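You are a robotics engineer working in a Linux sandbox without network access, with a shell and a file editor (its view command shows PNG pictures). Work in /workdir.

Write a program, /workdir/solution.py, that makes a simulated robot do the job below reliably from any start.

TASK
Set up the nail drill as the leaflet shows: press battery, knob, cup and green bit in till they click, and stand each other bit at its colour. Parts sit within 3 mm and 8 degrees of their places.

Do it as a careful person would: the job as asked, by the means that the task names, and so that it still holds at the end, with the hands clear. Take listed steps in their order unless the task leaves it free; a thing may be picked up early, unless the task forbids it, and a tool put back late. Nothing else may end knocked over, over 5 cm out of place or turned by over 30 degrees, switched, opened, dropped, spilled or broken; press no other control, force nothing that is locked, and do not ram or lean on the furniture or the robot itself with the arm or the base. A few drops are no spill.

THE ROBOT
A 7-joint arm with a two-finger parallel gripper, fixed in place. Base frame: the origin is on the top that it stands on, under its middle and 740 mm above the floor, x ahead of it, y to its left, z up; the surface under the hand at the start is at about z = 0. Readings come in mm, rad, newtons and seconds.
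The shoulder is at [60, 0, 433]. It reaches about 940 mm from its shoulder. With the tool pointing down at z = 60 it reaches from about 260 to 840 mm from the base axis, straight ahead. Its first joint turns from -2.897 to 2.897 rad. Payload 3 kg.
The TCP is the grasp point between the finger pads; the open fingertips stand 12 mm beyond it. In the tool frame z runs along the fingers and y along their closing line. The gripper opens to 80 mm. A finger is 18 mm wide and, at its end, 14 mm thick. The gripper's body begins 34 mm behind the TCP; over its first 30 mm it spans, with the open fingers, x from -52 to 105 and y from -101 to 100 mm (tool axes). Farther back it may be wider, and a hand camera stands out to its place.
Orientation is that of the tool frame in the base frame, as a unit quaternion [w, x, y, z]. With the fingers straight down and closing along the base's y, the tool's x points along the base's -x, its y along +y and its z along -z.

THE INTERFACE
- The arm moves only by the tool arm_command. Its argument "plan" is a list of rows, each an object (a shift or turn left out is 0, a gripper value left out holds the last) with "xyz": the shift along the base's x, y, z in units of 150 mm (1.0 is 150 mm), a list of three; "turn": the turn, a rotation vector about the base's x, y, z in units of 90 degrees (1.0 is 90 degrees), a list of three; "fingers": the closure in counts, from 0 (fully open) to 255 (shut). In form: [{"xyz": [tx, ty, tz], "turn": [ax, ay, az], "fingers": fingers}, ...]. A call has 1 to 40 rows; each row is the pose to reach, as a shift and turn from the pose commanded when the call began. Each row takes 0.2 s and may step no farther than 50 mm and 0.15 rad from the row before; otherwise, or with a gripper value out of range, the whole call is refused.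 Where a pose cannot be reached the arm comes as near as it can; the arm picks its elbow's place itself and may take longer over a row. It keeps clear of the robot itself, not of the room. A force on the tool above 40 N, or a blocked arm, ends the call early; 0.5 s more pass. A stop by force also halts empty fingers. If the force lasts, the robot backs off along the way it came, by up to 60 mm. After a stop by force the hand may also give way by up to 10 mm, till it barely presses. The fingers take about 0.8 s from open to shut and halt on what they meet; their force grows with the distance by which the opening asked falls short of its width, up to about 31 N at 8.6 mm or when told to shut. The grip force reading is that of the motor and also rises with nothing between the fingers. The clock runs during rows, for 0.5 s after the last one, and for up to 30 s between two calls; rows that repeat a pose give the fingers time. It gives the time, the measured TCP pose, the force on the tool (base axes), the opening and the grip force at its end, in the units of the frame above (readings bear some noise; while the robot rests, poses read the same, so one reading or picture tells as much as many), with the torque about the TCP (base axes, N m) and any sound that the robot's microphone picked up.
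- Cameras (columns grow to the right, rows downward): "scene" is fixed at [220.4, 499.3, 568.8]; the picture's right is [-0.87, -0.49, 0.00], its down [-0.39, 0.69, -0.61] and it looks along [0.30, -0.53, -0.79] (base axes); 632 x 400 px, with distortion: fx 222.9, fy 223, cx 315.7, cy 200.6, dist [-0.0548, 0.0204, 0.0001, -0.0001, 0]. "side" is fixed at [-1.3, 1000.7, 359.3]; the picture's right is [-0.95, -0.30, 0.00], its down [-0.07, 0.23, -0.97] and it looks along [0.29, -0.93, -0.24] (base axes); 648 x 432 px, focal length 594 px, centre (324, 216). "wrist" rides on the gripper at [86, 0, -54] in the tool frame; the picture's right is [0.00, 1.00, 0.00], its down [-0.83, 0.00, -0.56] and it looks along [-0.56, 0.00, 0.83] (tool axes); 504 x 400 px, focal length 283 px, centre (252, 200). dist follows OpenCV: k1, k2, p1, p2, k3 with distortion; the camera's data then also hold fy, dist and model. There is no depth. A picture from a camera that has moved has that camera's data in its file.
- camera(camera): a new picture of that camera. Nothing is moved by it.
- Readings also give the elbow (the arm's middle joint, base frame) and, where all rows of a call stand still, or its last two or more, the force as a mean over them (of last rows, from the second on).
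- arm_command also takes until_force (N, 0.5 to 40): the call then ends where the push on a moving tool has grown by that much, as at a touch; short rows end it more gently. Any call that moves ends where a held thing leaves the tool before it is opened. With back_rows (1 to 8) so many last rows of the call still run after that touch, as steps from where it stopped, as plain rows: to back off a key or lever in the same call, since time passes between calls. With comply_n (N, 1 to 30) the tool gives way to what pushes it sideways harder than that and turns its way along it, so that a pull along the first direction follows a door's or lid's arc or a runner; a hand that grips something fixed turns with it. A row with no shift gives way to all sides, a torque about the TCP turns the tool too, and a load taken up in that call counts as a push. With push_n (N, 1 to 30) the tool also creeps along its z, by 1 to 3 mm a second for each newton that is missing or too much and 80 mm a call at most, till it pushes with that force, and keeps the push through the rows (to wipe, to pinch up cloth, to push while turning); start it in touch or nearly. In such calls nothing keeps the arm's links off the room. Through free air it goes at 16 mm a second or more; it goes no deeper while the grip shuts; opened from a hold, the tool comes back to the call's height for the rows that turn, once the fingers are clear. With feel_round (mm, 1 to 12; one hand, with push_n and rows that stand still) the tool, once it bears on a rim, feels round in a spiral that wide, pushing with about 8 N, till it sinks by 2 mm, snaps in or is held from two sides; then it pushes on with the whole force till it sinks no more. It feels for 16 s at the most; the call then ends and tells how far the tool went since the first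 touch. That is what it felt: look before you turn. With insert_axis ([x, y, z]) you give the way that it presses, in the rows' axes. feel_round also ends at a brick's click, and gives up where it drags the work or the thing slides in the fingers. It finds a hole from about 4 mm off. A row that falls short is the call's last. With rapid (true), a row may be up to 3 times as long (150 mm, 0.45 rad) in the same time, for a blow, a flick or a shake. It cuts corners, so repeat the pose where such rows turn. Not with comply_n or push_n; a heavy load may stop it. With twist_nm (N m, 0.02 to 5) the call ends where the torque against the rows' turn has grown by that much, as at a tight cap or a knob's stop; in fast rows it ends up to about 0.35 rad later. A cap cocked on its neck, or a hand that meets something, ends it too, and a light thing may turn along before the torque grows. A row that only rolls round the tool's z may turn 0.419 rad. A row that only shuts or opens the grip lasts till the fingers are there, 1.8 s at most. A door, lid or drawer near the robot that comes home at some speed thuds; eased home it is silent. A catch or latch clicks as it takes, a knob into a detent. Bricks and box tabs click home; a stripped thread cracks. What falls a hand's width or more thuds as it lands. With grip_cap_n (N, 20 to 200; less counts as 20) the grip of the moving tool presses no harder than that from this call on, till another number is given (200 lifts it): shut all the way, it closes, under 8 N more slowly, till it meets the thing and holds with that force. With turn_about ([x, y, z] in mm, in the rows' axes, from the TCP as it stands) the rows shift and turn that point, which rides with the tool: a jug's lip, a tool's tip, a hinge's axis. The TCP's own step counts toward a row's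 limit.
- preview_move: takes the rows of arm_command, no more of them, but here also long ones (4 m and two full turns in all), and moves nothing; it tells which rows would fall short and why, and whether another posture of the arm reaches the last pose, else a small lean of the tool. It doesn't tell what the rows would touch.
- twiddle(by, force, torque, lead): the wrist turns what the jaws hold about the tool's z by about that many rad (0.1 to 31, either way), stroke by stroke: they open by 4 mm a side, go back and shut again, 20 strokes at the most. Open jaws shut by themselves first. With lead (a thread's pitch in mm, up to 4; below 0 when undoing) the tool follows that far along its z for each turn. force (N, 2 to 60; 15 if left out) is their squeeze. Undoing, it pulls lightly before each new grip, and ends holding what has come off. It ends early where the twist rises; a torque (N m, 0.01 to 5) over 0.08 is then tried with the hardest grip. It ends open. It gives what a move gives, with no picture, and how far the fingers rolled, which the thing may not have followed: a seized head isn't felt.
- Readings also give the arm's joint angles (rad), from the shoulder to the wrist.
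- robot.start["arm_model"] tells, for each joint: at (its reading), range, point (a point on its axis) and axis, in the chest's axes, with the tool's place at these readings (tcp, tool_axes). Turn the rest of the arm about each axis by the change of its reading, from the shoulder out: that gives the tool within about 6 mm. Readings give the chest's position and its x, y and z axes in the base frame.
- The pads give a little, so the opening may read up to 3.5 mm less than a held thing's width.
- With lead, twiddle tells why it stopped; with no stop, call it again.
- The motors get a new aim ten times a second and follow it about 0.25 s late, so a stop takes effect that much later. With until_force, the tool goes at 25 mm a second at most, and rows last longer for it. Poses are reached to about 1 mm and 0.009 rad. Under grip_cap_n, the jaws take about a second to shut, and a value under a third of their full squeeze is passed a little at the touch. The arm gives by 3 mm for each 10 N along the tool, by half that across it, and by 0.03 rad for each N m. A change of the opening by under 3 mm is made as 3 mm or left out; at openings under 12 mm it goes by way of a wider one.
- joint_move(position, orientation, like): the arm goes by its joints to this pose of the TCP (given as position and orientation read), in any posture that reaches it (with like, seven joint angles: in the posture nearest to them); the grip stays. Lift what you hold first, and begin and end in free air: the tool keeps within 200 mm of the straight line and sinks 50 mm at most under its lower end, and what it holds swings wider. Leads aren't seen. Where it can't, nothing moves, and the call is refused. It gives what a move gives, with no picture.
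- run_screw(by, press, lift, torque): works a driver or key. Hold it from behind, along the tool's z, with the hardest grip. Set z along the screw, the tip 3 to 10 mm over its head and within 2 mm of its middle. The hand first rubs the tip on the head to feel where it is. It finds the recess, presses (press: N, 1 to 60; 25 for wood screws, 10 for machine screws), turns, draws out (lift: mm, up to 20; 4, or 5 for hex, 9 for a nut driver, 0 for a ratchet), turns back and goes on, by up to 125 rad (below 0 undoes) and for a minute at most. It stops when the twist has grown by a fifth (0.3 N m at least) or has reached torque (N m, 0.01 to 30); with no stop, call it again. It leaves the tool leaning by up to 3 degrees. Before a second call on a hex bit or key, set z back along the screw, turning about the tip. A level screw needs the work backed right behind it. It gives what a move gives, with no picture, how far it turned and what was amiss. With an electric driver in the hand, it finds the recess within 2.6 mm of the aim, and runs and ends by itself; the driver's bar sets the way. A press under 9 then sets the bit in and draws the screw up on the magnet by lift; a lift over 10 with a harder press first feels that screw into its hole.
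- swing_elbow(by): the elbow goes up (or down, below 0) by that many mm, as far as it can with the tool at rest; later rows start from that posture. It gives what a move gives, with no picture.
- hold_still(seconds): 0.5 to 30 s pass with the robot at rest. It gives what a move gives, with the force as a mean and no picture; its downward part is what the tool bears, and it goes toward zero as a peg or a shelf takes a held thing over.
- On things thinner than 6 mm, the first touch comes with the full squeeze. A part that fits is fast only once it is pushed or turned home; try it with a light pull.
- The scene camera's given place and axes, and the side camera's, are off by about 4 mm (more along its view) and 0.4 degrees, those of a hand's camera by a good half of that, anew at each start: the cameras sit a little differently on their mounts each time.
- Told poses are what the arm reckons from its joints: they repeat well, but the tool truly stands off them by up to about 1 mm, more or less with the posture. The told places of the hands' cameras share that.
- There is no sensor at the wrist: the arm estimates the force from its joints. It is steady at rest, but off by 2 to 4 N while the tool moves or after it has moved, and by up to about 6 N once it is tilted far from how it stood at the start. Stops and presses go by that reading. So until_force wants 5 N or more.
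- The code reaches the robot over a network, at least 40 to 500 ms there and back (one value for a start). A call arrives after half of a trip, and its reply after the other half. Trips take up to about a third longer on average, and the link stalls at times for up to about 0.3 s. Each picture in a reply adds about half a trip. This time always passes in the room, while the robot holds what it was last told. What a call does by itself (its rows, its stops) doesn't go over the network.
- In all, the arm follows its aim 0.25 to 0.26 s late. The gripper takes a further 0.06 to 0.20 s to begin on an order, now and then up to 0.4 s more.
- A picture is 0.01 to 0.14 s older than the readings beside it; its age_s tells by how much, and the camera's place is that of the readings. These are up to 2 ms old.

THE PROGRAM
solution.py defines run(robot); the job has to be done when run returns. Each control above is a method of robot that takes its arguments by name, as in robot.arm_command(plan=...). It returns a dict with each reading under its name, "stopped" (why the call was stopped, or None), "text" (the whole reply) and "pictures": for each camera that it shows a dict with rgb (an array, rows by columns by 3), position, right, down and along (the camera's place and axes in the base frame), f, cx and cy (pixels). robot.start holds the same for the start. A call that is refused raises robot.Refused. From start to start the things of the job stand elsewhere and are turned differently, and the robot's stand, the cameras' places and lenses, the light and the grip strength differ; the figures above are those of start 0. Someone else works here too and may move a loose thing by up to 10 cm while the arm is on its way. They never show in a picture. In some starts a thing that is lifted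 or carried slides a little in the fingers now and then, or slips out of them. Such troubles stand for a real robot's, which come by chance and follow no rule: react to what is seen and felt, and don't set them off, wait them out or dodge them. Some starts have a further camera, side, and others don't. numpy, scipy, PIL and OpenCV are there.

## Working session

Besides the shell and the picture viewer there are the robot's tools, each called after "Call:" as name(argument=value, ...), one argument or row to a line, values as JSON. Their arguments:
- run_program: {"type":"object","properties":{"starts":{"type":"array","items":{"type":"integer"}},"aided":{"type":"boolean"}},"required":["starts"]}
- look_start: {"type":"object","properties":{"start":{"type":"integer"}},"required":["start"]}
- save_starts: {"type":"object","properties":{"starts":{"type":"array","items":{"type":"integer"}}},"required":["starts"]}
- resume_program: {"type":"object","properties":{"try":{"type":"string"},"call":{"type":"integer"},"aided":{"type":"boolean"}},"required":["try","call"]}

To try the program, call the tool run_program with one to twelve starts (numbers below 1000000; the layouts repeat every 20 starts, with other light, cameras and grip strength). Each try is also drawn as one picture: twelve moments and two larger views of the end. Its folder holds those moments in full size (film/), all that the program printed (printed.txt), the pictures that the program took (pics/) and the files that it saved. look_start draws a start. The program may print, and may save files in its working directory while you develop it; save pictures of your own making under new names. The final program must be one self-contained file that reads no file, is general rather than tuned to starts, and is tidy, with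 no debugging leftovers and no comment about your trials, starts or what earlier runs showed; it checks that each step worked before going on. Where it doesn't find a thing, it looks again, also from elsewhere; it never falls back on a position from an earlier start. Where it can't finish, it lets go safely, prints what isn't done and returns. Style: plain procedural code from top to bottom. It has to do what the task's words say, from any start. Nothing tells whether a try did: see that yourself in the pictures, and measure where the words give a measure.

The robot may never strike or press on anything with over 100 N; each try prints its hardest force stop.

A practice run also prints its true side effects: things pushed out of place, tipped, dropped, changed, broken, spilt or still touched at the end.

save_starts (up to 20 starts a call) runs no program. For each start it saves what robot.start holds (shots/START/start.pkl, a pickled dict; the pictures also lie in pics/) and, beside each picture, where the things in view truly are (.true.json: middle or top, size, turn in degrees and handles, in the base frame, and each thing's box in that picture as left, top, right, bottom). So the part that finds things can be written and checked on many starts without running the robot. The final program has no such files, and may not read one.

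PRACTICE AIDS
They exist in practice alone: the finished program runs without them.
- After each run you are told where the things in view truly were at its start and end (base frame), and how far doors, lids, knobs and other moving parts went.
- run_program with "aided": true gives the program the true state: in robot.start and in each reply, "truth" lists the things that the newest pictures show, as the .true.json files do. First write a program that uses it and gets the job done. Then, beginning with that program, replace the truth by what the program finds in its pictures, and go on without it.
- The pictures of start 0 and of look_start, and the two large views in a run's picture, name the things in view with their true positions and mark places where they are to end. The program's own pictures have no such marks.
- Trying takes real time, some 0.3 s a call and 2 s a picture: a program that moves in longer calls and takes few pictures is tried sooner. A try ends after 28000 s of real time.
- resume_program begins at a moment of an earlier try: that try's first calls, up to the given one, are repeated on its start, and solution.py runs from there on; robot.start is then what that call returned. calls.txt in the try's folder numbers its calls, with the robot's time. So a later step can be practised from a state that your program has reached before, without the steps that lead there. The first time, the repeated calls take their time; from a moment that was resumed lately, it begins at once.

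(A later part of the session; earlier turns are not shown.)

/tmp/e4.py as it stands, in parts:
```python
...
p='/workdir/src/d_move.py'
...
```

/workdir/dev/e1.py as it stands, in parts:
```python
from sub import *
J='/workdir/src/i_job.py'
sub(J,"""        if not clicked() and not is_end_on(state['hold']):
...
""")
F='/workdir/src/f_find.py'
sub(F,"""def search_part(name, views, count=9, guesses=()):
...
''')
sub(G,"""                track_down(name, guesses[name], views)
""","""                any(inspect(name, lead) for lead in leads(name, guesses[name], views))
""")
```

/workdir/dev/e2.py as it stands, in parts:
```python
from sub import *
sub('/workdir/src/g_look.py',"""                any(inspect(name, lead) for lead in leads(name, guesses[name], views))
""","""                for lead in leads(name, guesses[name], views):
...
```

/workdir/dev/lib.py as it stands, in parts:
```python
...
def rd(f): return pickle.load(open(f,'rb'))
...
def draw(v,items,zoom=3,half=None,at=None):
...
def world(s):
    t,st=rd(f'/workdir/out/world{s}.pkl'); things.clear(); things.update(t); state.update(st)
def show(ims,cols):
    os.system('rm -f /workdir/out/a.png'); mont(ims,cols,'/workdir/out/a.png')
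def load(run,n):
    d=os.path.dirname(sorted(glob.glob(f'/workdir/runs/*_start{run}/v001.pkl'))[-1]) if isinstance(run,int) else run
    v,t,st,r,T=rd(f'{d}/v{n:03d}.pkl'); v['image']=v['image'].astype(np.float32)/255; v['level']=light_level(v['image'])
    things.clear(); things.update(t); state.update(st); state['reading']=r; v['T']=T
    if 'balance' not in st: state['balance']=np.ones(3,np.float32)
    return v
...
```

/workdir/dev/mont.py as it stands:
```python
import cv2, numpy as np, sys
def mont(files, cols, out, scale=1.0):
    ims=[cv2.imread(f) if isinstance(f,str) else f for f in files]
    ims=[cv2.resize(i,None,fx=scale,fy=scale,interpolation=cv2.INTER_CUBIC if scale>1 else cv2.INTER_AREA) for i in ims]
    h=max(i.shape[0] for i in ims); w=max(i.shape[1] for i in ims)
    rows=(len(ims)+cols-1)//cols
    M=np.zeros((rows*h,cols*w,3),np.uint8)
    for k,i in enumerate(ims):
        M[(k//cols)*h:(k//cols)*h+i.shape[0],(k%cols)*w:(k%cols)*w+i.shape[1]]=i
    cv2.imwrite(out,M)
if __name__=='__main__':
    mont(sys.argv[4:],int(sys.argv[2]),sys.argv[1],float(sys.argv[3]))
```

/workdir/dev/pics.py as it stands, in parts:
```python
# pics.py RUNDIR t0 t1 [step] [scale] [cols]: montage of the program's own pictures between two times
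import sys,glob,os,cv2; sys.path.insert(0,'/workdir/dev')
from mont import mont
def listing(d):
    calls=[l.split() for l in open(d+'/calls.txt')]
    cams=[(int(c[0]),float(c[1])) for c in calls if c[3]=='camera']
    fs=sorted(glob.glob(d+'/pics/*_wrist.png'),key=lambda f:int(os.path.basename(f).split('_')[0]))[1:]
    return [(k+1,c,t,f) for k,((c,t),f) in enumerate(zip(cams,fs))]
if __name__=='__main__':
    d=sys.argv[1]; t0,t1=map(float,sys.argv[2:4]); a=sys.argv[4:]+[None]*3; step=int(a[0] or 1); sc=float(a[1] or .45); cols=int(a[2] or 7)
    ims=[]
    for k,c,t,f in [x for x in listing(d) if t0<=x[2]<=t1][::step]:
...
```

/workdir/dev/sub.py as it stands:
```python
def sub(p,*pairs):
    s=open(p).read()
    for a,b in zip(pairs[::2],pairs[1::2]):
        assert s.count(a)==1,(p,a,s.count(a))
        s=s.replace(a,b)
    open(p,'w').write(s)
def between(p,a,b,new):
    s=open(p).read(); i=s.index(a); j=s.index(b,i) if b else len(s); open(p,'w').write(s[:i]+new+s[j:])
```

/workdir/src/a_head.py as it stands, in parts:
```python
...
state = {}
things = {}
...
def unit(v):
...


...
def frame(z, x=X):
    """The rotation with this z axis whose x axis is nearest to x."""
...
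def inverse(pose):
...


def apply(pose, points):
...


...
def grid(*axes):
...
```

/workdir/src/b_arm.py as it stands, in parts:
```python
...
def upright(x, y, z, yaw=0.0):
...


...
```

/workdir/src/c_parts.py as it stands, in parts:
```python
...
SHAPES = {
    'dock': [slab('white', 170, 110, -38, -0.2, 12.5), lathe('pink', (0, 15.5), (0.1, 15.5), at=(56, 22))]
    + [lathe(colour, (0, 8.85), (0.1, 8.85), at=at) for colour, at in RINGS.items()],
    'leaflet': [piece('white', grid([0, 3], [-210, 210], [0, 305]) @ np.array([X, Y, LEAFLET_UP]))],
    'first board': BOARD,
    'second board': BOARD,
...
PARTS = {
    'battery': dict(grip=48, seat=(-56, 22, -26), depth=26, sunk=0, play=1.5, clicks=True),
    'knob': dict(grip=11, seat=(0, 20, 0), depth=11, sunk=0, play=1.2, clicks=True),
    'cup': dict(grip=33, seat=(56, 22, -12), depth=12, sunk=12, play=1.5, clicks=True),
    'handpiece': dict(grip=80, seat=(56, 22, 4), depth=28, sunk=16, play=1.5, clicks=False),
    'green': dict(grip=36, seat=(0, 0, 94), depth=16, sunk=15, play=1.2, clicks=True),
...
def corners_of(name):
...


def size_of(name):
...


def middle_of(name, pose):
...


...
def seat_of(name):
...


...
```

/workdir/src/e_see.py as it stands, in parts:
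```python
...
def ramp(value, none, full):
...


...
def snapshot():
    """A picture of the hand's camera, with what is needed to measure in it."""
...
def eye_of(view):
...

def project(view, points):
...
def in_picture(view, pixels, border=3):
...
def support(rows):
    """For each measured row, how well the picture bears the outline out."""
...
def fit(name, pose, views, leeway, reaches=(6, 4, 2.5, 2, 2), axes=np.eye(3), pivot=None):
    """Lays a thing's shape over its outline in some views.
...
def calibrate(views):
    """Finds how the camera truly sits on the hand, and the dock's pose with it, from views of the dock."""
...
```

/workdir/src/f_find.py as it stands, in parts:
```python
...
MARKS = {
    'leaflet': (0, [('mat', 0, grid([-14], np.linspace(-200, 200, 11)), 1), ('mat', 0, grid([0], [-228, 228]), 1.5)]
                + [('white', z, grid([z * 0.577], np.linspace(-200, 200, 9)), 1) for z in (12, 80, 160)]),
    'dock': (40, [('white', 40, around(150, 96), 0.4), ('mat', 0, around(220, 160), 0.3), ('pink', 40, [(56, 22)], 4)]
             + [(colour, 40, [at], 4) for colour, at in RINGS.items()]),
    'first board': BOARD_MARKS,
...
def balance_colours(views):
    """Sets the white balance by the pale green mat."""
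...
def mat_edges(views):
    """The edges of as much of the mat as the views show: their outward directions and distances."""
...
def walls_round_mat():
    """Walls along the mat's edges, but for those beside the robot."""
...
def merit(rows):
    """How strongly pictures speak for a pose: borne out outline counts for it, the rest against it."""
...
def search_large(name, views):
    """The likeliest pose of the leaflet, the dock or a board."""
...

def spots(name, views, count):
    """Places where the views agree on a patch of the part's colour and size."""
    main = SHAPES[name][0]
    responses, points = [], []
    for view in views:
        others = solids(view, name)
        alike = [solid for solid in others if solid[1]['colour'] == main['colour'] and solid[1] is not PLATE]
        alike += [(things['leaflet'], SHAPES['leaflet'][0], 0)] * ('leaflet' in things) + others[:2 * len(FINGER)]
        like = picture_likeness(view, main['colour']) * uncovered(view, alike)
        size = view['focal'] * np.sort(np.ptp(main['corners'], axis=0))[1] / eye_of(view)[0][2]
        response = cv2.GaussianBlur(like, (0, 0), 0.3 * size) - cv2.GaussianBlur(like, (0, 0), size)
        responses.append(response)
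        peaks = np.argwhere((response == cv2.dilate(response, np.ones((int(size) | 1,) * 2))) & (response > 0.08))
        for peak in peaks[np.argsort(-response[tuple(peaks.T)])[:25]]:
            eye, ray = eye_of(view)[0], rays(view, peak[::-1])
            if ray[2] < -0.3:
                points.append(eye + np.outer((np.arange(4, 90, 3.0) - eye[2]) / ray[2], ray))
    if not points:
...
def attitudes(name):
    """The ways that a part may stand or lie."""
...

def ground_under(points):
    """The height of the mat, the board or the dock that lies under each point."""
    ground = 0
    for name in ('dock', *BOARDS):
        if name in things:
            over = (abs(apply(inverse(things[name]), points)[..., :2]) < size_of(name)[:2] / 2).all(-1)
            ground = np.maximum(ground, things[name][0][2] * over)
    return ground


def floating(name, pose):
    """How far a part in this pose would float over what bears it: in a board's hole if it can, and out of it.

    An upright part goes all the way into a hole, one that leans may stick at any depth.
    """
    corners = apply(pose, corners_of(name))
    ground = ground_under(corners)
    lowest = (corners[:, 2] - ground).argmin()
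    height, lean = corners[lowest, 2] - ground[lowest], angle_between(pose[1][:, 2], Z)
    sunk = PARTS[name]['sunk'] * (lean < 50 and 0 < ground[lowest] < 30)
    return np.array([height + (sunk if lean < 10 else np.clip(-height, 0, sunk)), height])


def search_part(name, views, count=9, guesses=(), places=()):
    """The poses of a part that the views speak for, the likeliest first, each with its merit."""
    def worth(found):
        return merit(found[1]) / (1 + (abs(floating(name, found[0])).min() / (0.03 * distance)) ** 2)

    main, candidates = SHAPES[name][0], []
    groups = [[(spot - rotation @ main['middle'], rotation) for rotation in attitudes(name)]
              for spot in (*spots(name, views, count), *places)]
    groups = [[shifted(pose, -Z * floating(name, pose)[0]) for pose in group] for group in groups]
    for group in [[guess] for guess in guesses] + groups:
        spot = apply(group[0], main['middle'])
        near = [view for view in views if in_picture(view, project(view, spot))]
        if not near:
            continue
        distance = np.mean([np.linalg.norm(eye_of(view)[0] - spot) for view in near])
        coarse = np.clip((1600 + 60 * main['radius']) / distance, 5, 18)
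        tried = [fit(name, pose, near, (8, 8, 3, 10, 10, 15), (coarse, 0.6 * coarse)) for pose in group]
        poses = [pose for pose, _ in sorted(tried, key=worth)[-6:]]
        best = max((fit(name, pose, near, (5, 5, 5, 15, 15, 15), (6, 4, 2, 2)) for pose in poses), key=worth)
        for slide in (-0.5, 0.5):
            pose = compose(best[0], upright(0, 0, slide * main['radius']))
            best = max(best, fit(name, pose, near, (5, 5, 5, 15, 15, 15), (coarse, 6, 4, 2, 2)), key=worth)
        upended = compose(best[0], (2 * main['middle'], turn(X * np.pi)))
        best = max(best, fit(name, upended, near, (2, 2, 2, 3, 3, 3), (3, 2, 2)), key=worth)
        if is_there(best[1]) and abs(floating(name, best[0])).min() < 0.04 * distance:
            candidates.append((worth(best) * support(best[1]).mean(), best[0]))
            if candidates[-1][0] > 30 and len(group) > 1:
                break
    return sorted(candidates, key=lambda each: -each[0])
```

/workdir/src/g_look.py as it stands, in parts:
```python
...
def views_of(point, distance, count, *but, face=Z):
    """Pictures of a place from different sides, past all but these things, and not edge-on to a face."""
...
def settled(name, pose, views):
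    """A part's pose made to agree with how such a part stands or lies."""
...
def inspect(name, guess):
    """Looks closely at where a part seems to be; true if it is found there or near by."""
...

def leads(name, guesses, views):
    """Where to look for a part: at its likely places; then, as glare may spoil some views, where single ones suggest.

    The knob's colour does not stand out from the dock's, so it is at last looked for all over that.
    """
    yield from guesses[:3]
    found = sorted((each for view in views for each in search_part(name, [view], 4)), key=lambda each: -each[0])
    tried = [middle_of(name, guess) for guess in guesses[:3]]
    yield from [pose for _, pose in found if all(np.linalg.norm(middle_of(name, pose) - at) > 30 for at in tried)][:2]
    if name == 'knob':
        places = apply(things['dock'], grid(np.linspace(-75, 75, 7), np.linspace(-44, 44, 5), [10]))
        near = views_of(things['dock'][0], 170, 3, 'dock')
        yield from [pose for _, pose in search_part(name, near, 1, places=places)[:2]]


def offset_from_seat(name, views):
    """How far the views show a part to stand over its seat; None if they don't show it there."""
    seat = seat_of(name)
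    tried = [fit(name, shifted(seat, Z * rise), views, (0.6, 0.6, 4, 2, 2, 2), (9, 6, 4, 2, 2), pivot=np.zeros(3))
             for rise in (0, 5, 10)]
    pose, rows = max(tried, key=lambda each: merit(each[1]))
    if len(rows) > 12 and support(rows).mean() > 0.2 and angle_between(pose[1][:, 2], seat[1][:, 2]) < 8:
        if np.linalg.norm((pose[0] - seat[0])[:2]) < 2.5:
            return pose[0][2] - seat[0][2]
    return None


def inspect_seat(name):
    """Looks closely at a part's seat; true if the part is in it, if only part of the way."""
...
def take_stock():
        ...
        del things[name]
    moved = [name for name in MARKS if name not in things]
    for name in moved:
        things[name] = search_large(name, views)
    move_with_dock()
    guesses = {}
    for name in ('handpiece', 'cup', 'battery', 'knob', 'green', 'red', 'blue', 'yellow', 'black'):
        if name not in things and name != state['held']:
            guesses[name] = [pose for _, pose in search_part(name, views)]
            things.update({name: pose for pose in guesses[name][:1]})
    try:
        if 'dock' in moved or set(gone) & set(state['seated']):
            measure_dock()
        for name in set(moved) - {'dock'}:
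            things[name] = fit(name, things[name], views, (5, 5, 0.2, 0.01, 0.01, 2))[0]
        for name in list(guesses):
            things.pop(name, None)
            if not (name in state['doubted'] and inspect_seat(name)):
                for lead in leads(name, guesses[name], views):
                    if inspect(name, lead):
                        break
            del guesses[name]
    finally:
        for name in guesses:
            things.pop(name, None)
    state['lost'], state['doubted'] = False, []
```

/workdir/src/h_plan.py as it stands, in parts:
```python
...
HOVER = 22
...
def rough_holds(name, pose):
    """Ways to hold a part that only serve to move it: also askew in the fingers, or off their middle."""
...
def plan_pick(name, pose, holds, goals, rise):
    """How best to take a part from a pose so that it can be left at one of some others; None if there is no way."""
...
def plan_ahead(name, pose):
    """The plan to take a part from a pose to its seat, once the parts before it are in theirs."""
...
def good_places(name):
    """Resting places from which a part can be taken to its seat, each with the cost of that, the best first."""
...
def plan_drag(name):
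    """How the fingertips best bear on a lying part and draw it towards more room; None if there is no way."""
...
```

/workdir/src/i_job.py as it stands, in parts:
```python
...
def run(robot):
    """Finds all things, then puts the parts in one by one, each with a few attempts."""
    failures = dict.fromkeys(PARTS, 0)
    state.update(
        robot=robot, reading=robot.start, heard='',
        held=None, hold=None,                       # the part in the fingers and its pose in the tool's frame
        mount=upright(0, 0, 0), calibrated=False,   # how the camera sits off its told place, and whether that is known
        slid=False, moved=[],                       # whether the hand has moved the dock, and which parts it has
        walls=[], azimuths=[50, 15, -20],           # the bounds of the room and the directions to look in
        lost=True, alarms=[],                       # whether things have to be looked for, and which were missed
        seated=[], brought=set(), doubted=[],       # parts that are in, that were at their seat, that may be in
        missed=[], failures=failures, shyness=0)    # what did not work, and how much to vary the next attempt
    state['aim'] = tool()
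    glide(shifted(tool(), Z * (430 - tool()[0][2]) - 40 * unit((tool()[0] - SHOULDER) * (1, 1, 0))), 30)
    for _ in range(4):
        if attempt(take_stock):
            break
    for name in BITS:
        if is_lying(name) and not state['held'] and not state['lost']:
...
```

View /workdir/out/a.png

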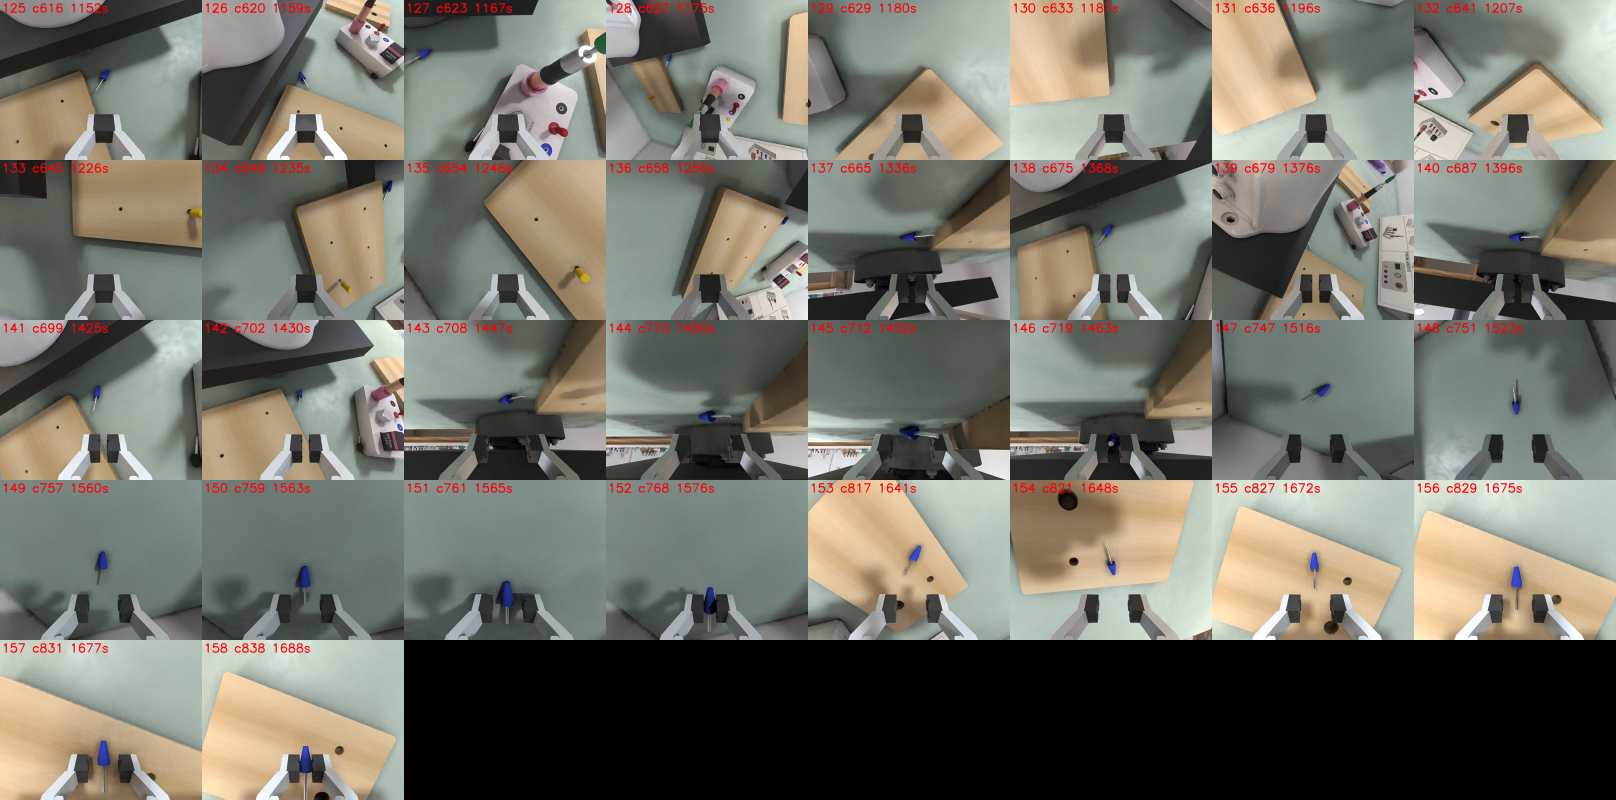

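```bash
cd /workdir; cat >> dev/lib.py <<'E'
from pics import listing
def pic_view(f,gap_=0):
    j=json.load(open(f[:-4]+'.json')); j['rgb']=cv2.imread(f)[...,::-1].copy()
    state['robot'].r=dict(pictures=dict(wrist=j)); state['reading']=dict(finger_gap=gap_); state['held']=None
    return snapshot()
E
cat > dev/t3.py <<'E'
from lib import *
L=listing('/workdir/runs/045_start402')
ims=[]
for k,c,t,f in L:
    if t<200: continue
    v=pic_view(f); u=project(v,np.array([328,113,5.]))
    if in_picture(v,u,10) and apply(inverse(eye_of(v)),[328,113,5.])[2]>20 and (t<420 or t>1800):
        im=draw(v,[],2,40,at=np.array([328,113,5.])); cv2.putText(im,f'{k} {t:.0f} z{eye_of(v)[0][2]:.0f}',(2,14),0,.5,(0,0,255),1); ims.append(im)
show(ims[:60],10); print(len(ims))
E
cd dev; python t3.py
```

```text
63
```

View /workdir/out/a.png

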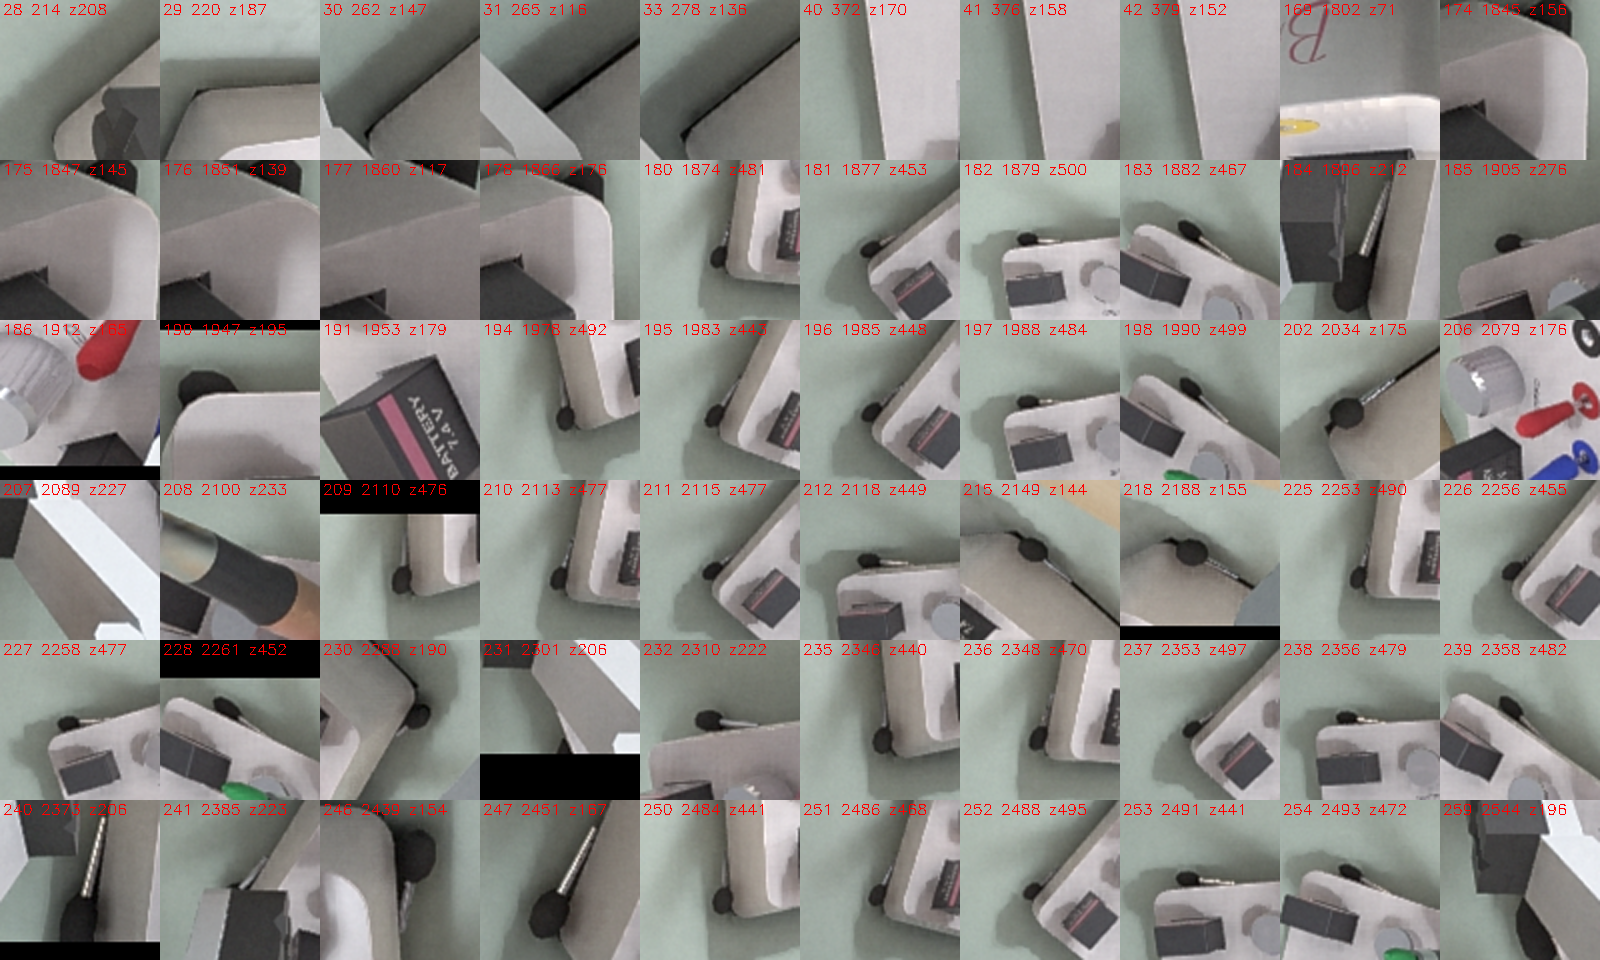

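```bash
cd /workdir; cat > dev/t4.py <<'E'
from lib import *
L=listing('/workdir/runs/045_start402')
V={k:pic_view(f) for k,c,t,f in L if k<30 or k>=179}
views=[V[k] for k in range(1,6)]
balance_colours(views); state['mat']=mat_edges(views); state['walls']=walls_round_mat()
for n in MARKS: things[n]=search_large(n,views)
print({n:p[0] for n,p in things.items()})
calibrate([V[k] for k in range(6,12)]); print(state['mount'][0],things['dock'][0])
for n in MARKS:
    if n!='dock': things[n]=fit(n, things[n], views, (5, 5, 0.2, 0.01, 0.01, 2))[0]
state['seated']=[n for n in PARTS if n!='black']
for n in state['seated']: things[n]=seat_of(n)
state.update(shyness=0,failures=dict.fromkeys(PARTS,0))
pickle.dump((dict(things),{k:x for k,x in state.items() if k not in('robot',)}),open('/workdir/out/world402.pkl','wb'))
for ks in (range(179,184),range(194,199),range(209,213),(184,185),(202,),(215,),(230,232),(246,247)):
    vs=[V[k] for k in ks]
    print(list(ks),[s.round() for s in spots('black',vs,9)][:4])
    print('   ',[(round(m,1),middle_of('black',p).round(),p[1][:,2],floating('black',p)) for m,p in search_part('black',vs,4)][:3])
    g=upright(0,0,0)[0],None
    h=np.array([340,104,6.4]); ax=unit([.84,-.54,.14]); p=(h-35*ax,frame(ax)); p,rows=fit('black',p,vs,(8,8,3,10,10,10),(10,6,4,2,2)); print('    guided',middle_of('black',p),p[1][:,2],floating('black',p),len(rows),support(rows).mean(),merit(rows), apply(inverse(things['dock']),apply(p,corners_of('black')))[:,1].min())
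E
cd dev; python t4.py
```

```text
{'leaflet': array([481.53, 181.33,   0.11]), 'dock': array([311.67, 196.54,  38.88]), 'first board': array([274.47, -93.36,  19.7 ]), 'second board': array([261.36, 429.58,  19.88])}
[-2.22 -1.63 -0.73] [311.82 193.75  39.69]
[179, 180, 181, 182, 183] [array([365., 331.,  13.]), array([229., 172.,  25.]), array([216., 341.,  16.]), array([356., 327.,  28.])]
    [(np.float64(11.6), array([225., 181.,   6.]), array([ 0.53, -0.84, -0.13]), array([-2.53, -2.53])), (np.float64(8.3), array([349., 333.,  20.]), array([ 0.94, -0.35, -0.02]), array([-0.74, -0.74])), (np.float64(6.6), array([209., 344.,  23.]), array([ 0.94, -0.29, -0.16]), array([-2.74, -2.74]))]
    guided [327.74 113.55   6.86] [ 0.67 -0.74  0.07] [-35.8 -35.8] 127 0.4513703338996725 29.38403240525841 51.83416907482791
[194, 195, 196, 197, 198] [array([364., 330.,  13.]), array([307., 162.,  46.]), array([312., 383.,  34.]), array([ 671., -424.,    7.])]
    [(np.float64(9.1), array([319., 378.,  17.]), array([-0.13,  0.57,  0.81]), array([ -5.95, -20.95])), (np.float64(7.9), array([349., 335.,  19.]), array([ 0.87, -0.48,  0.01]), array([-3.1, -3.1])), (np.float64(5.6), array([ 671., -408.,   12.]), array([ 0.14, -0.76,  0.63]), array([-3.23, -3.23]))]
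    guided [328.   113.47   6.6 ] [ 0.66 -0.74  0.08] [-36.37 -36.37] 159 0.45005252565324094 36.57835157886531 51.67573319324174
[209, 210, 211, 212] [array([311., 164.,  46.]), array([ 237., -189.,   13.]), array([ 217., -190.,   13.]), array([ 201., -190.,   13.])]
    [(np.float64(9.9), array([ 208., -184.,   21.]), array([ 0.99, -0.14,  0.03]), array([-2.99, -2.99])), (np.float64(8.4), array([ 229., -184.,   19.]), array([ 0.99, -0.14, -0.  ]), array([-4.89, -4.89])), (np.float64(6.5), array([ 212., -184.,   18.]), array([-0.98, -0.21, -0.06]), array([-5.29, -5.29]))]
    guided [327.96 113.64   6.06] [ 0.66 -0.75  0.07] [-36.71 -36.71] 127 0.4059966710236639 23.621577220005324 51.45390030486425
[184, 185] [array([254., 268.,  34.]), array([245., 266.,  55.]), array([315., 119.,  34.]), array([236., 265.,  76.])]
    [(np.float64(7.9), array([302., 131.,  42.]), array([ 0.76, -0.65, -0.05]), array([-2.28, -2.28])), (np.float64(4.3), array([257., 260.,  51.]), array([-0.42,  0.52, -0.74]), array([1.8, 1.8])), (np.float64(2.9), array([257., 255.,  41.]), array([-0.43,  0.9 ,  0.07]), array([-3.04, -3.04]))]
    guided [326.66 112.16   6.78] [ 0.76 -0.65  0.03] [0.71 0.71] 54 0.47100809685369355 13.55443723009945 56.19773061021789
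[202] [array([317.,  45.,  34.]), array([312.,  32.,  40.]), array([321.,  57.,  28.]), array([308.,  20.,  46.])]
    []
    guided [326.4  108.87   4.18] [ 0.61 -0.79  0.02] [-2. -2.] 50 0.35330914514353934 6.6654572571769695 54.91593442034292
[215] [array([ 182., -206.,   34.]), array([ 189., -215.,   46.]), array([ 175., -196.,   22.]), array([ 197., -225.,   58.])]
    []
    guided [328.15 105.09   4.93] [ 0.78 -0.63 -0.07] [-2.33 -2.33] 43 0.3644975050735382 6.213392718162143 60.99982625622175
[230, 232] [array([338., 103.,   4.]), array([240., 261.,  34.]), array([251., 263.,  16.]), array([225., 258.,  58.])]
    [(np.float64(7.4), array([351., 100.,   8.]), array([-0.96,  0.22, -0.14]), array([0.05, 0.05])), (np.float64(3.1), array([251., 253.,  42.]), array([-0.93,  0.35, -0.12]), array([3.07, 3.07])), (np.float64(1.0), array([266., 269.,  44.]), array([-0.85, -0.53,  0.06]), array([-1.04, -1.04]))]
    guided [328.7  112.92   3.16] [ 0.67 -0.72  0.18] [-41.97 -41.97] 67 0.5537878376245517 22.36378512084497 52.33936458429605
[246, 247] [array([336., 104.,   7.]), array([337., 298.,  28.]), array([354.,  -6.,   4.]), array([342., 308.,  22.])]
    [(np.float64(1.2), array([363., 317.,   7.]), array([-0.95, -0.26,  0.19]), array([1.36, 1.36]))]
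    guided [328.97 114.     5.39] [ 0.75 -0.63  0.18] [-39.59 -39.59] 134 0.32368120739384265 13.893281790774921 53.23812482133644
```

```bash
cd /workdir; cp -r src /tmp/src_045; cat > dev/e3.py <<'E'
from sub import *
F='/workdir/src/f_find.py'
sub(F,'''def ground_under(points):
    """The height of the mat, the board or the dock that lies under each point."""
''','''def ground_under(points, inset=0):
    """The height of the mat, the board or the dock that lies under each point, by this much within their edges."""
''',"""< size_of(name)[:2] / 2).all(-1)
""","""< size_of(name)[:2] / 2 - inset).all(-1)
""","""    ground = ground_under(corners)
    lowest""","""    ground = ground_under(corners, 6 * (middle_of(name, pose)[2] < 18))
    lowest""")
E
cd dev; python e3.py; cat > t5.py <<'E'
from lib import *
L=listing('/workdir/runs/045_start402')
V={k:pic_view(f) for k,c,t,f in L if k>=179}
world(402)
for ks in (range(179,184),range(194,199),range(209,213),range(224,229),range(235,240),(184,185),(230,232),(246,247)):
    vs=[V[k] for k in ks]
    S=spots('black',vs,30)
    print(list(ks),[i for i,s in enumerate(S) if np.linalg.norm(s[:2]-(336,104))<15])
    print('   ',[(round(m,1),middle_of('black',p).round()) for m,p in search_part('black',vs)][:3])
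h=np.array([340,104,6.4]); ax=unit([.84,-.54,.14]); p=(h-35*ax,frame(ax)); p,rows=fit('black',p,[V[k] for k in range(194,199)],(8,8,3,10,10,10),(10,6,4,2,2))
things['black']=settled('black',p,[V[k] for k in (230,232)]); print(things['black'])
state['reading']=dict(finger_gap=0)
t=time.time(); print(plan_ahead('black',things['black']))
places=good_places('black'); print([c for c,_ in places][:5])
print(plan_pick('black',things['black'],rough_holds('black',things['black']),[p for _,p in places[:5]],HOVER)); print(plan_drag('black'),time.time()-t)
E
python t5.py
```

```text
[179, 180, 181, 182, 183] [14, 26]
    [(np.float64(11.6), array([224., 181.,  10.])), (np.float64(8.8), array([248., 337.,   3.])), (np.float64(8.3), array([349., 333.,  20.]))]
[194, 195, 196, 197, 198] []
    [(np.float64(11.9), array([ 245., -183.,   21.])), (np.float64(11.0), array([ 220., -184.,   21.])), (np.float64(10.9), array([ 280., -182.,   21.]))]
[209, 210, 211, 212] []
    [(np.float64(9.9), array([ 208., -184.,   21.])), (np.float64(8.4), array([ 229., -184.,   19.])), (np.float64(7.3), array([ 116., -436.,    1.]))]
[224, 225, 226, 227, 228] [14, 24]
    [(np.float64(13.0), array([227., 179.,   3.])), (np.float64(8.1), array([218., 340.,   5.])), (np.float64(7.4), array([187., 344.,   2.]))]
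[235, 236, 237, 238, 239] []
    [(np.float64(10.5), array([223., 182.,   7.])), (np.float64(8.8), array([ 265., -183.,   21.])), (np.float64(8.5), array([ 333., -182.,   19.]))]
[184, 185] [6, 7, 9]
    [(np.float64(8.6), array([312., 124.,  29.])), (np.float64(8.5), array([303., 131.,  42.])), (np.float64(7.9), array([302., 131.,  42.]))]
[230, 232] [0, 21]
    [(np.float64(12.9), array([328., 113.,   5.])), (np.float64(3.1), array([251., 253.,  42.])), (np.float64(2.5), array([ 611., -103.,   21.]))]
[246, 247] [0]
    [(np.float64(3.4), array([329., 113.,   3.])), (np.float64(1.6), array([322., 306.,  15.])), (np.float64(1.5), array([341., 306.,  13.]))]
(array([313.9 , 129.63,   2.01]), array([[ 0.74, -0.08,  0.66],
       [ 0.67,  0.09, -0.74],
       [ 0.  ,  0.99,  0.12]]))
None
[np.float64(6.401622735198486), np.float64(6.738793141621622), np.float64(7.221139239821732), np.float64(7.539189809452241), np.float64(7.969740373227662)]
None
{'stance': (array([332.67,  96.08,  21.  ]), array([[ 0.32,  0.86,  0.4 ],
       [ 0.6 , -0.51,  0.61],
       [ 0.73,  0.04, -0.68]])), 'posture': array([-0.99,  0.75,  0.59,  2.77,  2.17,  0.53, -0.68]), 'shift': array([-17.5 , -30.31,   0.  ])} 33.90053653717041
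```

```bash
cd /workdir/dev; cat > t6.py <<'E'
from lib import *
import re,lib
cases=[]
for d in sorted(glob.glob('/workdir/runs/0[34]*_start*')):
    if not os.path.exists(d+'/log.txt') or not os.path.exists(d+'/v001.pkl'): continue
    lines=open(d+'/log.txt').read().split('\n'); seen=[]
    for i,l in enumerate(lines):
        m=re.search(r's survey +v(\d+) c\d+ cpu\d+ \[(.*)\]',l)
        if not m: continue
        n=int(m[1]); k=len(m[2].split(','))
        if not os.path.exists(f'{d}/v{n+1:03d}.pkl'): continue
        v=load(d,n); T=v['T']
        if 'black' not in T or 'black' in things or state['held']: continue
        c=np.array(T['black']['centre'])
        if any(np.linalg.norm(c-s)<10 for s in seen): continue
        seen.append(c); cases.append((d,list(range(max(n-k+1,1),n+1)),c,T['black']['tilt'],len(seen)>1 or n>8))
pickle.dump(cases,open('/workdir/out/blackcases.pkl','wb')); print(len(cases),sum(c[4] for c in cases),sum(c[3]>20 for c in cases))
E
python t6.py
```

```text
59 9 31
```

```bash
cd /workdir/dev; cat > t7.py <<'E'
from lib import *
import lib,re
cases=rd('/workdir/out/blackcases.pkl')
base=lib.picture_likeness
def variant(kind):
    def f(view,colour):
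        like=base(view,colour)
        if colour!='black' or not kind: return like
        value=cv2.GaussianBlur(view['image'],(0,0),0.8).max(2)
        if kind==1: return like*ramp(value/view['level'],0.7,0.15)
        if kind==2: return like*ramp(value/view['level'],0.55,0.2)
        if kind==3:
            rgb=cv2.GaussianBlur(view['image'],(0,0),0.8)*state['balance']+np.float32(.004); hue,sat,val=cv2.split(cv2.cvtColor(rgb,cv2.COLOR_RGB2HSV))
            return like*ramp(value/view['level'],0.7,0.15)*ramp(sat,0.45,0.15)
    return f
def prep():
    for d,ns,c,tilt,later in cases:
        vs=[load(d,n) for n in ns]
        # things as known once the search for black begins
        load(d,ns[-1]+1); things.pop('black',None)
        yield d[-12:],vs,c,tilt,later
    L=listing('/workdir/runs/045_start402'); V={k:pic_view(f) for k,c,t,f in L if k>=179}; world(402)
    for ks in (range(179,184),range(194,199),range(209,213),range(224,229),range(235,240)):
        yield '402',[V[k] for k in ks],np.array([328,113,5]),83,True
R=[]
for name,vs,c,tilt,later in prep():
    row=[]
    for kind in range(4):
        lib.picture_likeness=variant(kind)
        S=spots('black',vs,25); r=[i for i,s in enumerate(S) if np.linalg.norm(s-c)<24]
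        row.append(r[0] if r else 30)
    R.append(row)
    if max(row)>1: print(name,c,tilt,later,row)
R=np.array(R); print(R.mean(0),(R>8).sum(0),(R>3).sum(0))
E
python t7.py
```

```text
032_start304 [253. -45.  27.] 0 False [0, 0, 0, 2]
034_start357 [335. 154.  45.] 82 True [18, 30, 30, 30]
035_start360 [257. -56.  27.] 0 False [0, 30, 30, 0]
035_start378 [ 614. -183.    4.] 82 True [9, 2, 2, 1]
035_start379 [  79. -295.   27.] 0 False [0, 0, 0, 2]
036_start372 [ 285. -134.   27.] 0 False [0, 1, 1, 17]
037_start372 [ 285. -134.   27.] 0 False [0, 1, 2, 15]
044_start383 [250.  69.  27.] 0 False [0, 1, 1, 6]
044_start385 [273. -37.  27.] 0 False [3, 4, 11, 22]
044_start398 [614. -36.   5.] 82 True [30, 5, 4, 21]
044_start399 [  79. -295.   27.] 0 False [0, 0, 0, 2]
402 [328 113   5] 83 True [14, 0, 0, 0]
402 [328 113   5] 83 True [30, 0, 0, 0]
402 [328 113   5] 83 True [30, 0, 0, 0]
402 [328 113   5] 83 True [14, 0, 0, 0]
402 [328 113   5] 83 True [30, 0, 0, 0]
[2.8  1.2  1.33 1.98] [8 2 3 5] [8 4 4 6]
```

```bash
cd /workdir/dev; python - <<'E'
s=open('t7.py').read()
a=s.index("        if kind==1"); b=s.index("    return f")
s=s[:a]+"""        if kind==1: return like*(0.25+0.75*ramp(value/view['level'],0.7,0.15))
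        if kind==2: return like*(0.5+0.5*ramp(value/view['level'],0.5,0.15))
        if kind==3: return like*ramp(value/view['level'],1.0,0.15)
"""+s[b:]
open('t7.py','w').write(s)
E
python t7.py
```

```text
034_start357 [335. 154.  45.] 82 True [18, 30, 30, 30]
035_start360 [257. -56.  27.] 0 False [0, 30, 30, 30]
035_start378 [ 614. -183.    4.] 82 True [9, 2, 2, 2]
044_start385 [273. -37.  27.] 0 False [3, 4, 3, 4]
044_start398 [614. -36.   5.] 82 True [30, 12, 11, 30]
402 [328 113   5] 83 True [14, 0, 0, 0]
402 [328 113   5] 83 True [30, 0, 0, 0]
402 [328 113   5] 83 True [30, 0, 0, 0]
402 [328 113   5] 83 True [14, 0, 0, 0]
402 [328 113   5] 83 True [30, 0, 0, 0]
[2.8  1.28 1.23 1.53] [8 3 3 3] [8 4 3 4]
```

```bash
cd /workdir/dev; cat > e4.py <<'E'
from sub import *
F='/workdir/src/f_find.py'
sub(F,'''def spots(name, views, count):
    """Places where the views agree on a patch of the part's colour and size."""
''','''def spots(name, views, count, deep=False):
    """Places where the views agree on a patch of the part's colour and size; if deep, on one darker than shadows."""
''',"""        size = view['focal'] * np.sort""","""        if deep:
            like *= ramp(cv2.GaussianBlur(view['image'], (0, 0), 0.8).max(2) / view['level'], 0.7, 0.15)
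        size = view['focal'] * np.sort""",
"""    main, candidates = SHAPES[name][0], []
    groups = [[(spot - rotation @ main['middle'], rotation) for rotation in attitudes(name)]
              for spot in (*spots(name, views, count), *places)]
""","""    main, candidates, places = SHAPES[name][0], [], [*spots(name, views, count), *places]
    for spot in spots(name, views, (count + 1) // 2, True) if main['colour'] == 'black' else []:
        if all(np.linalg.norm(spot - other) > 8 for other in places):
            places.append(spot)
    groups = [[(spot - rotation @ main['middle'], rotation) for rotation in attitudes(name)] for spot in places]
""",
"""    An upright part goes all the way into a hole, one that leans may stick at any depth.
""","""    An upright part goes all the way into a hole, one that leans may stick at any depth. One that lies on the mat
    may reach a little under an edge.
""")
G='/workdir/src/g_look.py'
between(G,"def leads(","def offset_from_seat",'''def leads(name, guesses, views):
    """Where to look for a part: at its likely places; then, as glare may spoil some views, where single ones suggest.

    The knob's colour does not stand out from the dock's, so it is at last looked for all over that.
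    """
    def in_vain(pose):
        return sum(each == name and np.linalg.norm(middle_of(name, pose) - at) < 30 for each, at in state['vain'])

    yield from sorted(guesses, key=in_vain)[:3]
    found = sorted((each for view in views for each in search_part(name, [view], 4)), key=lambda each: -each[0])
    for _ in found[:2]:
        yield min((pose for _, pose in found), key=in_vain)
    if name == 'knob':
        places = apply(things['dock'], grid(np.linspace(-75, 75, 7), np.linspace(-44, 44, 5), [10]))
        near = views_of(things['dock'][0], 170, 3, 'dock')
        yield from [pose for _, pose in search_part(name, near, 1, places=places)[:2]]


def track_down(name, guesses, views):
    """Follows the leads to a part till it is found, and keeps those that were in vain."""
    for lead in leads(name, guesses, views):
        if inspect(name, lead):
            state['vain'] = [(each, at) for each, at in state['vain'] if each != name]
            return
        state['vain'].append((name, middle_of(name, lead)))


''')
sub(G,"""                for lead in leads(name, guesses[name], views):
                    if inspect(name, lead):
                        break
""","""                track_down(name, guesses[name], views)
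""")
sub('/workdir/src/i_job.py',"""        lost=True, alarms=[],                       # whether things have to be looked for, and which were missed
""","""        lost=True, alarms=[], vain=[],              # whether to look for things, which were missed, and false leads
""")
E
python e4.py; awk 'length>120' ../src/*.py; python t5.py | head -16
```

```text
[179, 180, 181, 182, 183] [14, 26]
    [(np.float64(13.1), array([328., 113.,   9.])), (np.float64(12.7), array([328., 113.,   8.])), (np.float64(12.1), array([225., 181.,   9.]))]
[194, 195, 196, 197, 198] []
    [(np.float64(16.3), array([328., 113.,   6.])), (np.float64(16.0), array([327., 113.,   8.])), (np.float64(11.9), array([ 245., -183.,   21.]))]
[209, 210, 211, 212] []
    [(np.float64(9.9), array([ 208., -184.,   21.])), (np.float64(9.9), array([328., 113.,   7.])), (np.float64(9.3), array([327., 113.,   8.]))]
[224, 225, 226, 227, 228] [14, 24]
    [(np.float64(15.4), array([327., 113.,   6.])), (np.float64(15.1), array([327., 113.,   6.])), (np.float64(13.7), array([226., 178.,   4.]))]
[235, 236, 237, 238, 239] []
    [(np.float64(15.4), array([327., 113.,   8.])), (np.float64(15.3), array([327., 113.,   8.])), (np.float64(10.5), array([223., 182.,   7.]))]
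[184, 185] [6, 7, 9]
    [(np.float64(8.6), array([312., 124.,  29.])), (np.float64(8.5), array([303., 131.,  42.])), (np.float64(7.9), array([302., 131.,  42.]))]
[230, 232] [0, 21]
    [(np.float64(12.9), array([328., 113.,   5.])), (np.float64(3.1), array([251., 253.,  42.])), (np.float64(2.5), array([ 611., -103.,   21.]))]
[246, 247] [0]
    [(np.float64(3.4), array([329., 113.,   3.])), (np.float64(1.6), array([322., 306.,  15.])), (np.float64(1.5), array([341., 306.,  13.]))]
```

```bash
cd /workdir/dev; cat > e5.py <<'E'
from sub import *
G='/workdir/src/g_look.py'
between(G,"def leads(","    if name == 'knob':\n        places",'''def leads(name, found, views):
    """Where to look for a part: at its likely places; then, as glare may spoil some views, where single ones suggest.

    The knob's colour does not stand out from the dock's, so it is at last looked for all over that.
    """
    def ranked(candidates):
        vain = [pose for each, pose in state['vain'] if each == name]
        candidates = sorted(candidates, key=lambda each: -each[0] / (1 + count_near(name, each[1], vain)))
        return [pose for _, pose in candidates]

    first = ranked(found)[:3]
    yield from first
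    singles = ranked(each for view in views for each in search_part(name, [view], 4))
    yield from [pose for pose in singles if not count_near(name, pose, first)][:2]
''')
between(G,"def track_down(","def offset_from_seat",'''def track_down(name, found, views):
    """Follows the leads to a part till it is found, and keeps in mind those that were in vain."""
    for lead in leads(name, found, views):
        if inspect(name, lead):
            return
        state['vain'].append((name, lead))


''')
sub(G,"def leads(name",'''def count_near(name, pose, others):
    """How many of some poses have a part at about the same place as this one."""
    return sum(np.linalg.norm(middle_of(name, pose) - middle_of(name, other)) < 30 for other in others)


def leads(name''',
"""            guesses[name] = [pose for _, pose in search_part(name, views)]
            things.update({name: pose for pose in guesses[name][:1]})
""","""            guesses[name] = search_part(name, views)
            things.update({name: pose for _, pose in guesses[name][:1]})
""",
"""        yield from [pose for _, pose in search_part(name, near, 1, places=places)[:2]]
""","""        yield from ranked(search_part(name, near, 1, places=places))[:2]
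""")
E
python e5.py; awk 'length>120' ../src/*.py; sed -n '/^def count_near/,/^def offset_from/p' ../src/g_look.py
cat > y_resume402.py <<'E'

_ts=take_stock
def take_stock():
    if not state['walls']:
        t,st=pickle.load(open('/workdir/out/world402.pkl','rb'))
        things.update(t); state.update({k:st[k] for k in ('walls','mat','balance','mount','seated')},calibrated=True,azimuths=[50,15,-20,-55,85],brought=set(st['seated']))
    _ts()
E
cd ..; cat src/*.py dev/x_debug.py dev/y_resume402.py > solution.py; grep -n " 18[67][0-9]\.[0-9] s" runs/045_start402/calls.txt | head -20
```

```text
def count_near(name, pose, others):
    """How many of some poses have a part at about the same place as this one."""
    return sum(np.linalg.norm(middle_of(name, pose) - middle_of(name, other)) < 30 for other in others)


def leads(name, found, views):
    """Where to look for a part: at its likely places; then, as glare may spoil some views, where single ones suggest.

    The knob's colour does not stand out from the dock's, so it is at last looked for all over that.
    """
    def ranked(candidates):
        vain = [pose for each, pose in state['vain'] if each == name]
        candidates = sorted(candidates, key=lambda each: -each[0] / (1 + count_near(name, each[1], vain)))
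        return [pose for _, pose in candidates]

    first = ranked(found)[:3]
    yield from first
    singles = ranked(each for view in views for each in search_part(name, [view], 4))
    yield from [pose for pose in singles if not count_near(name, pose, first)][:2]
    if name == 'knob':
        places = apply(things['dock'], grid(np.linspace(-75, 75, 7), np.linspace(-44, 44, 5), [10]))
        near = views_of(things['dock'][0], 170, 3, 'dock')
        yield from ranked(search_part(name, near, 1, places=places))[:2]


def track_down(name, found, views):
    """Follows the leads to a part till it is found, and keeps in mind those that were in vain."""
    for lead in leads(name, found, views):
        if inspect(name, lead):
            return
        state['vain'].append((name, lead))


def offset_from_seat(name, views):
948:948 1860.2 s camera
949:949 1861.4 s arm_command
950:950 1863.0 s arm_command
951:951 1866.2 s arm_command
952:952 1866.4 s camera
953:953 1868.9 s joint_move
954:954 1871.1 s joint_move
955:955 1871.4 s camera
956:956 1873.6 s joint_move
957:957 1874.0 s camera
958:958 1876.5 s joint_move
959:959 1876.8 s camera
960:960 1878.9 s joint_move
961:961 1879.2 s camera
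```

Call:
resume_program(
  try="045_start402",
  call=955,
  aided=true,
)

```text
start 402: the program ran to its end; ended at 2682 s after 323 calls; force stops 0; side effects: none; picture: runs/046_start402/film.png
truly, at the start (base frame, mm): nail drill dock middle [312.0, 194.0, 26.0], turned 147.0 degrees; drill handpiece middle [321.0, 390.0, 59.0], turned 87.0 degrees; polishing bit middle [314.0, -135.0, 28.0], turned 91.0 degrees; polishing bit middle [192.0, -57.0, 29.0], turned 91.0 degrees; polishing bit middle [351.0, -53.0, 29.0], turned 91.0 degrees; polishing bit middle [285.0, 23.0, 5.0], turned -87.0 degrees; drill battery pack middle [205.0, 467.0, 49.0], turned -73.0 degrees; speed knob middle [226.0, 390.0, 29.0], turned 87.0 degrees; handpiece cup middle [321.0, 465.0, 30.0], turned 87.0 degrees; polishing bit middle [229.0, -136.0, 30.0], turned 91.0 degrees; nail drill leaflet middle [576.0, 179.0, 133.0], turned -90.0 degrees; nail drill parts board middle [273.0, -95.0, 10.0], turned -89.0 degrees
truly, at the end (base frame, mm): nail drill dock middle [312.0, 194.0, 26.0], turned 147.0 degrees; drill handpiece middle [252.0, 206.0, 99.0], turned -67.0 degrees; polishing bit middle [371.0, 199.0, 45.0], turned -155.0 degrees; polishing bit middle [345.0, 216.0, 46.0], turned 45.0 degrees; polishing bit middle [317.0, 233.0, 46.0], turned 32.0 degrees; polishing bit middle [328.0, 113.0, 5.0], turned -137.0 degrees; drill battery pack middle [347.0, 145.0, 43.0], turned 147.0 degrees; speed knob middle [301.0, 177.0, 49.0], turned -141.0 degrees; handpiece cup middle [253.0, 206.0, 50.0], turned 119.0 degrees; polishing bit middle [252.0, 206.0, 163.0], turned 162.0 degrees; nail drill leaflet middle [576.0, 179.0, 133.0],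 turned -90.0 degrees; nail drill parts board middle [273.0, -95.0, 10.0], turned -89.0 degrees
Trouble: the black or its place was not found.
Trouble: the black or its place was not found.
Trouble: the camera could not get near.
Trouble: the camera could not get near.
Trouble: the camera could not get near.
Trouble: the black or its place was not found.
Trouble: the camera could not get near.
Not done: black
cpu 336 pictures 100
```

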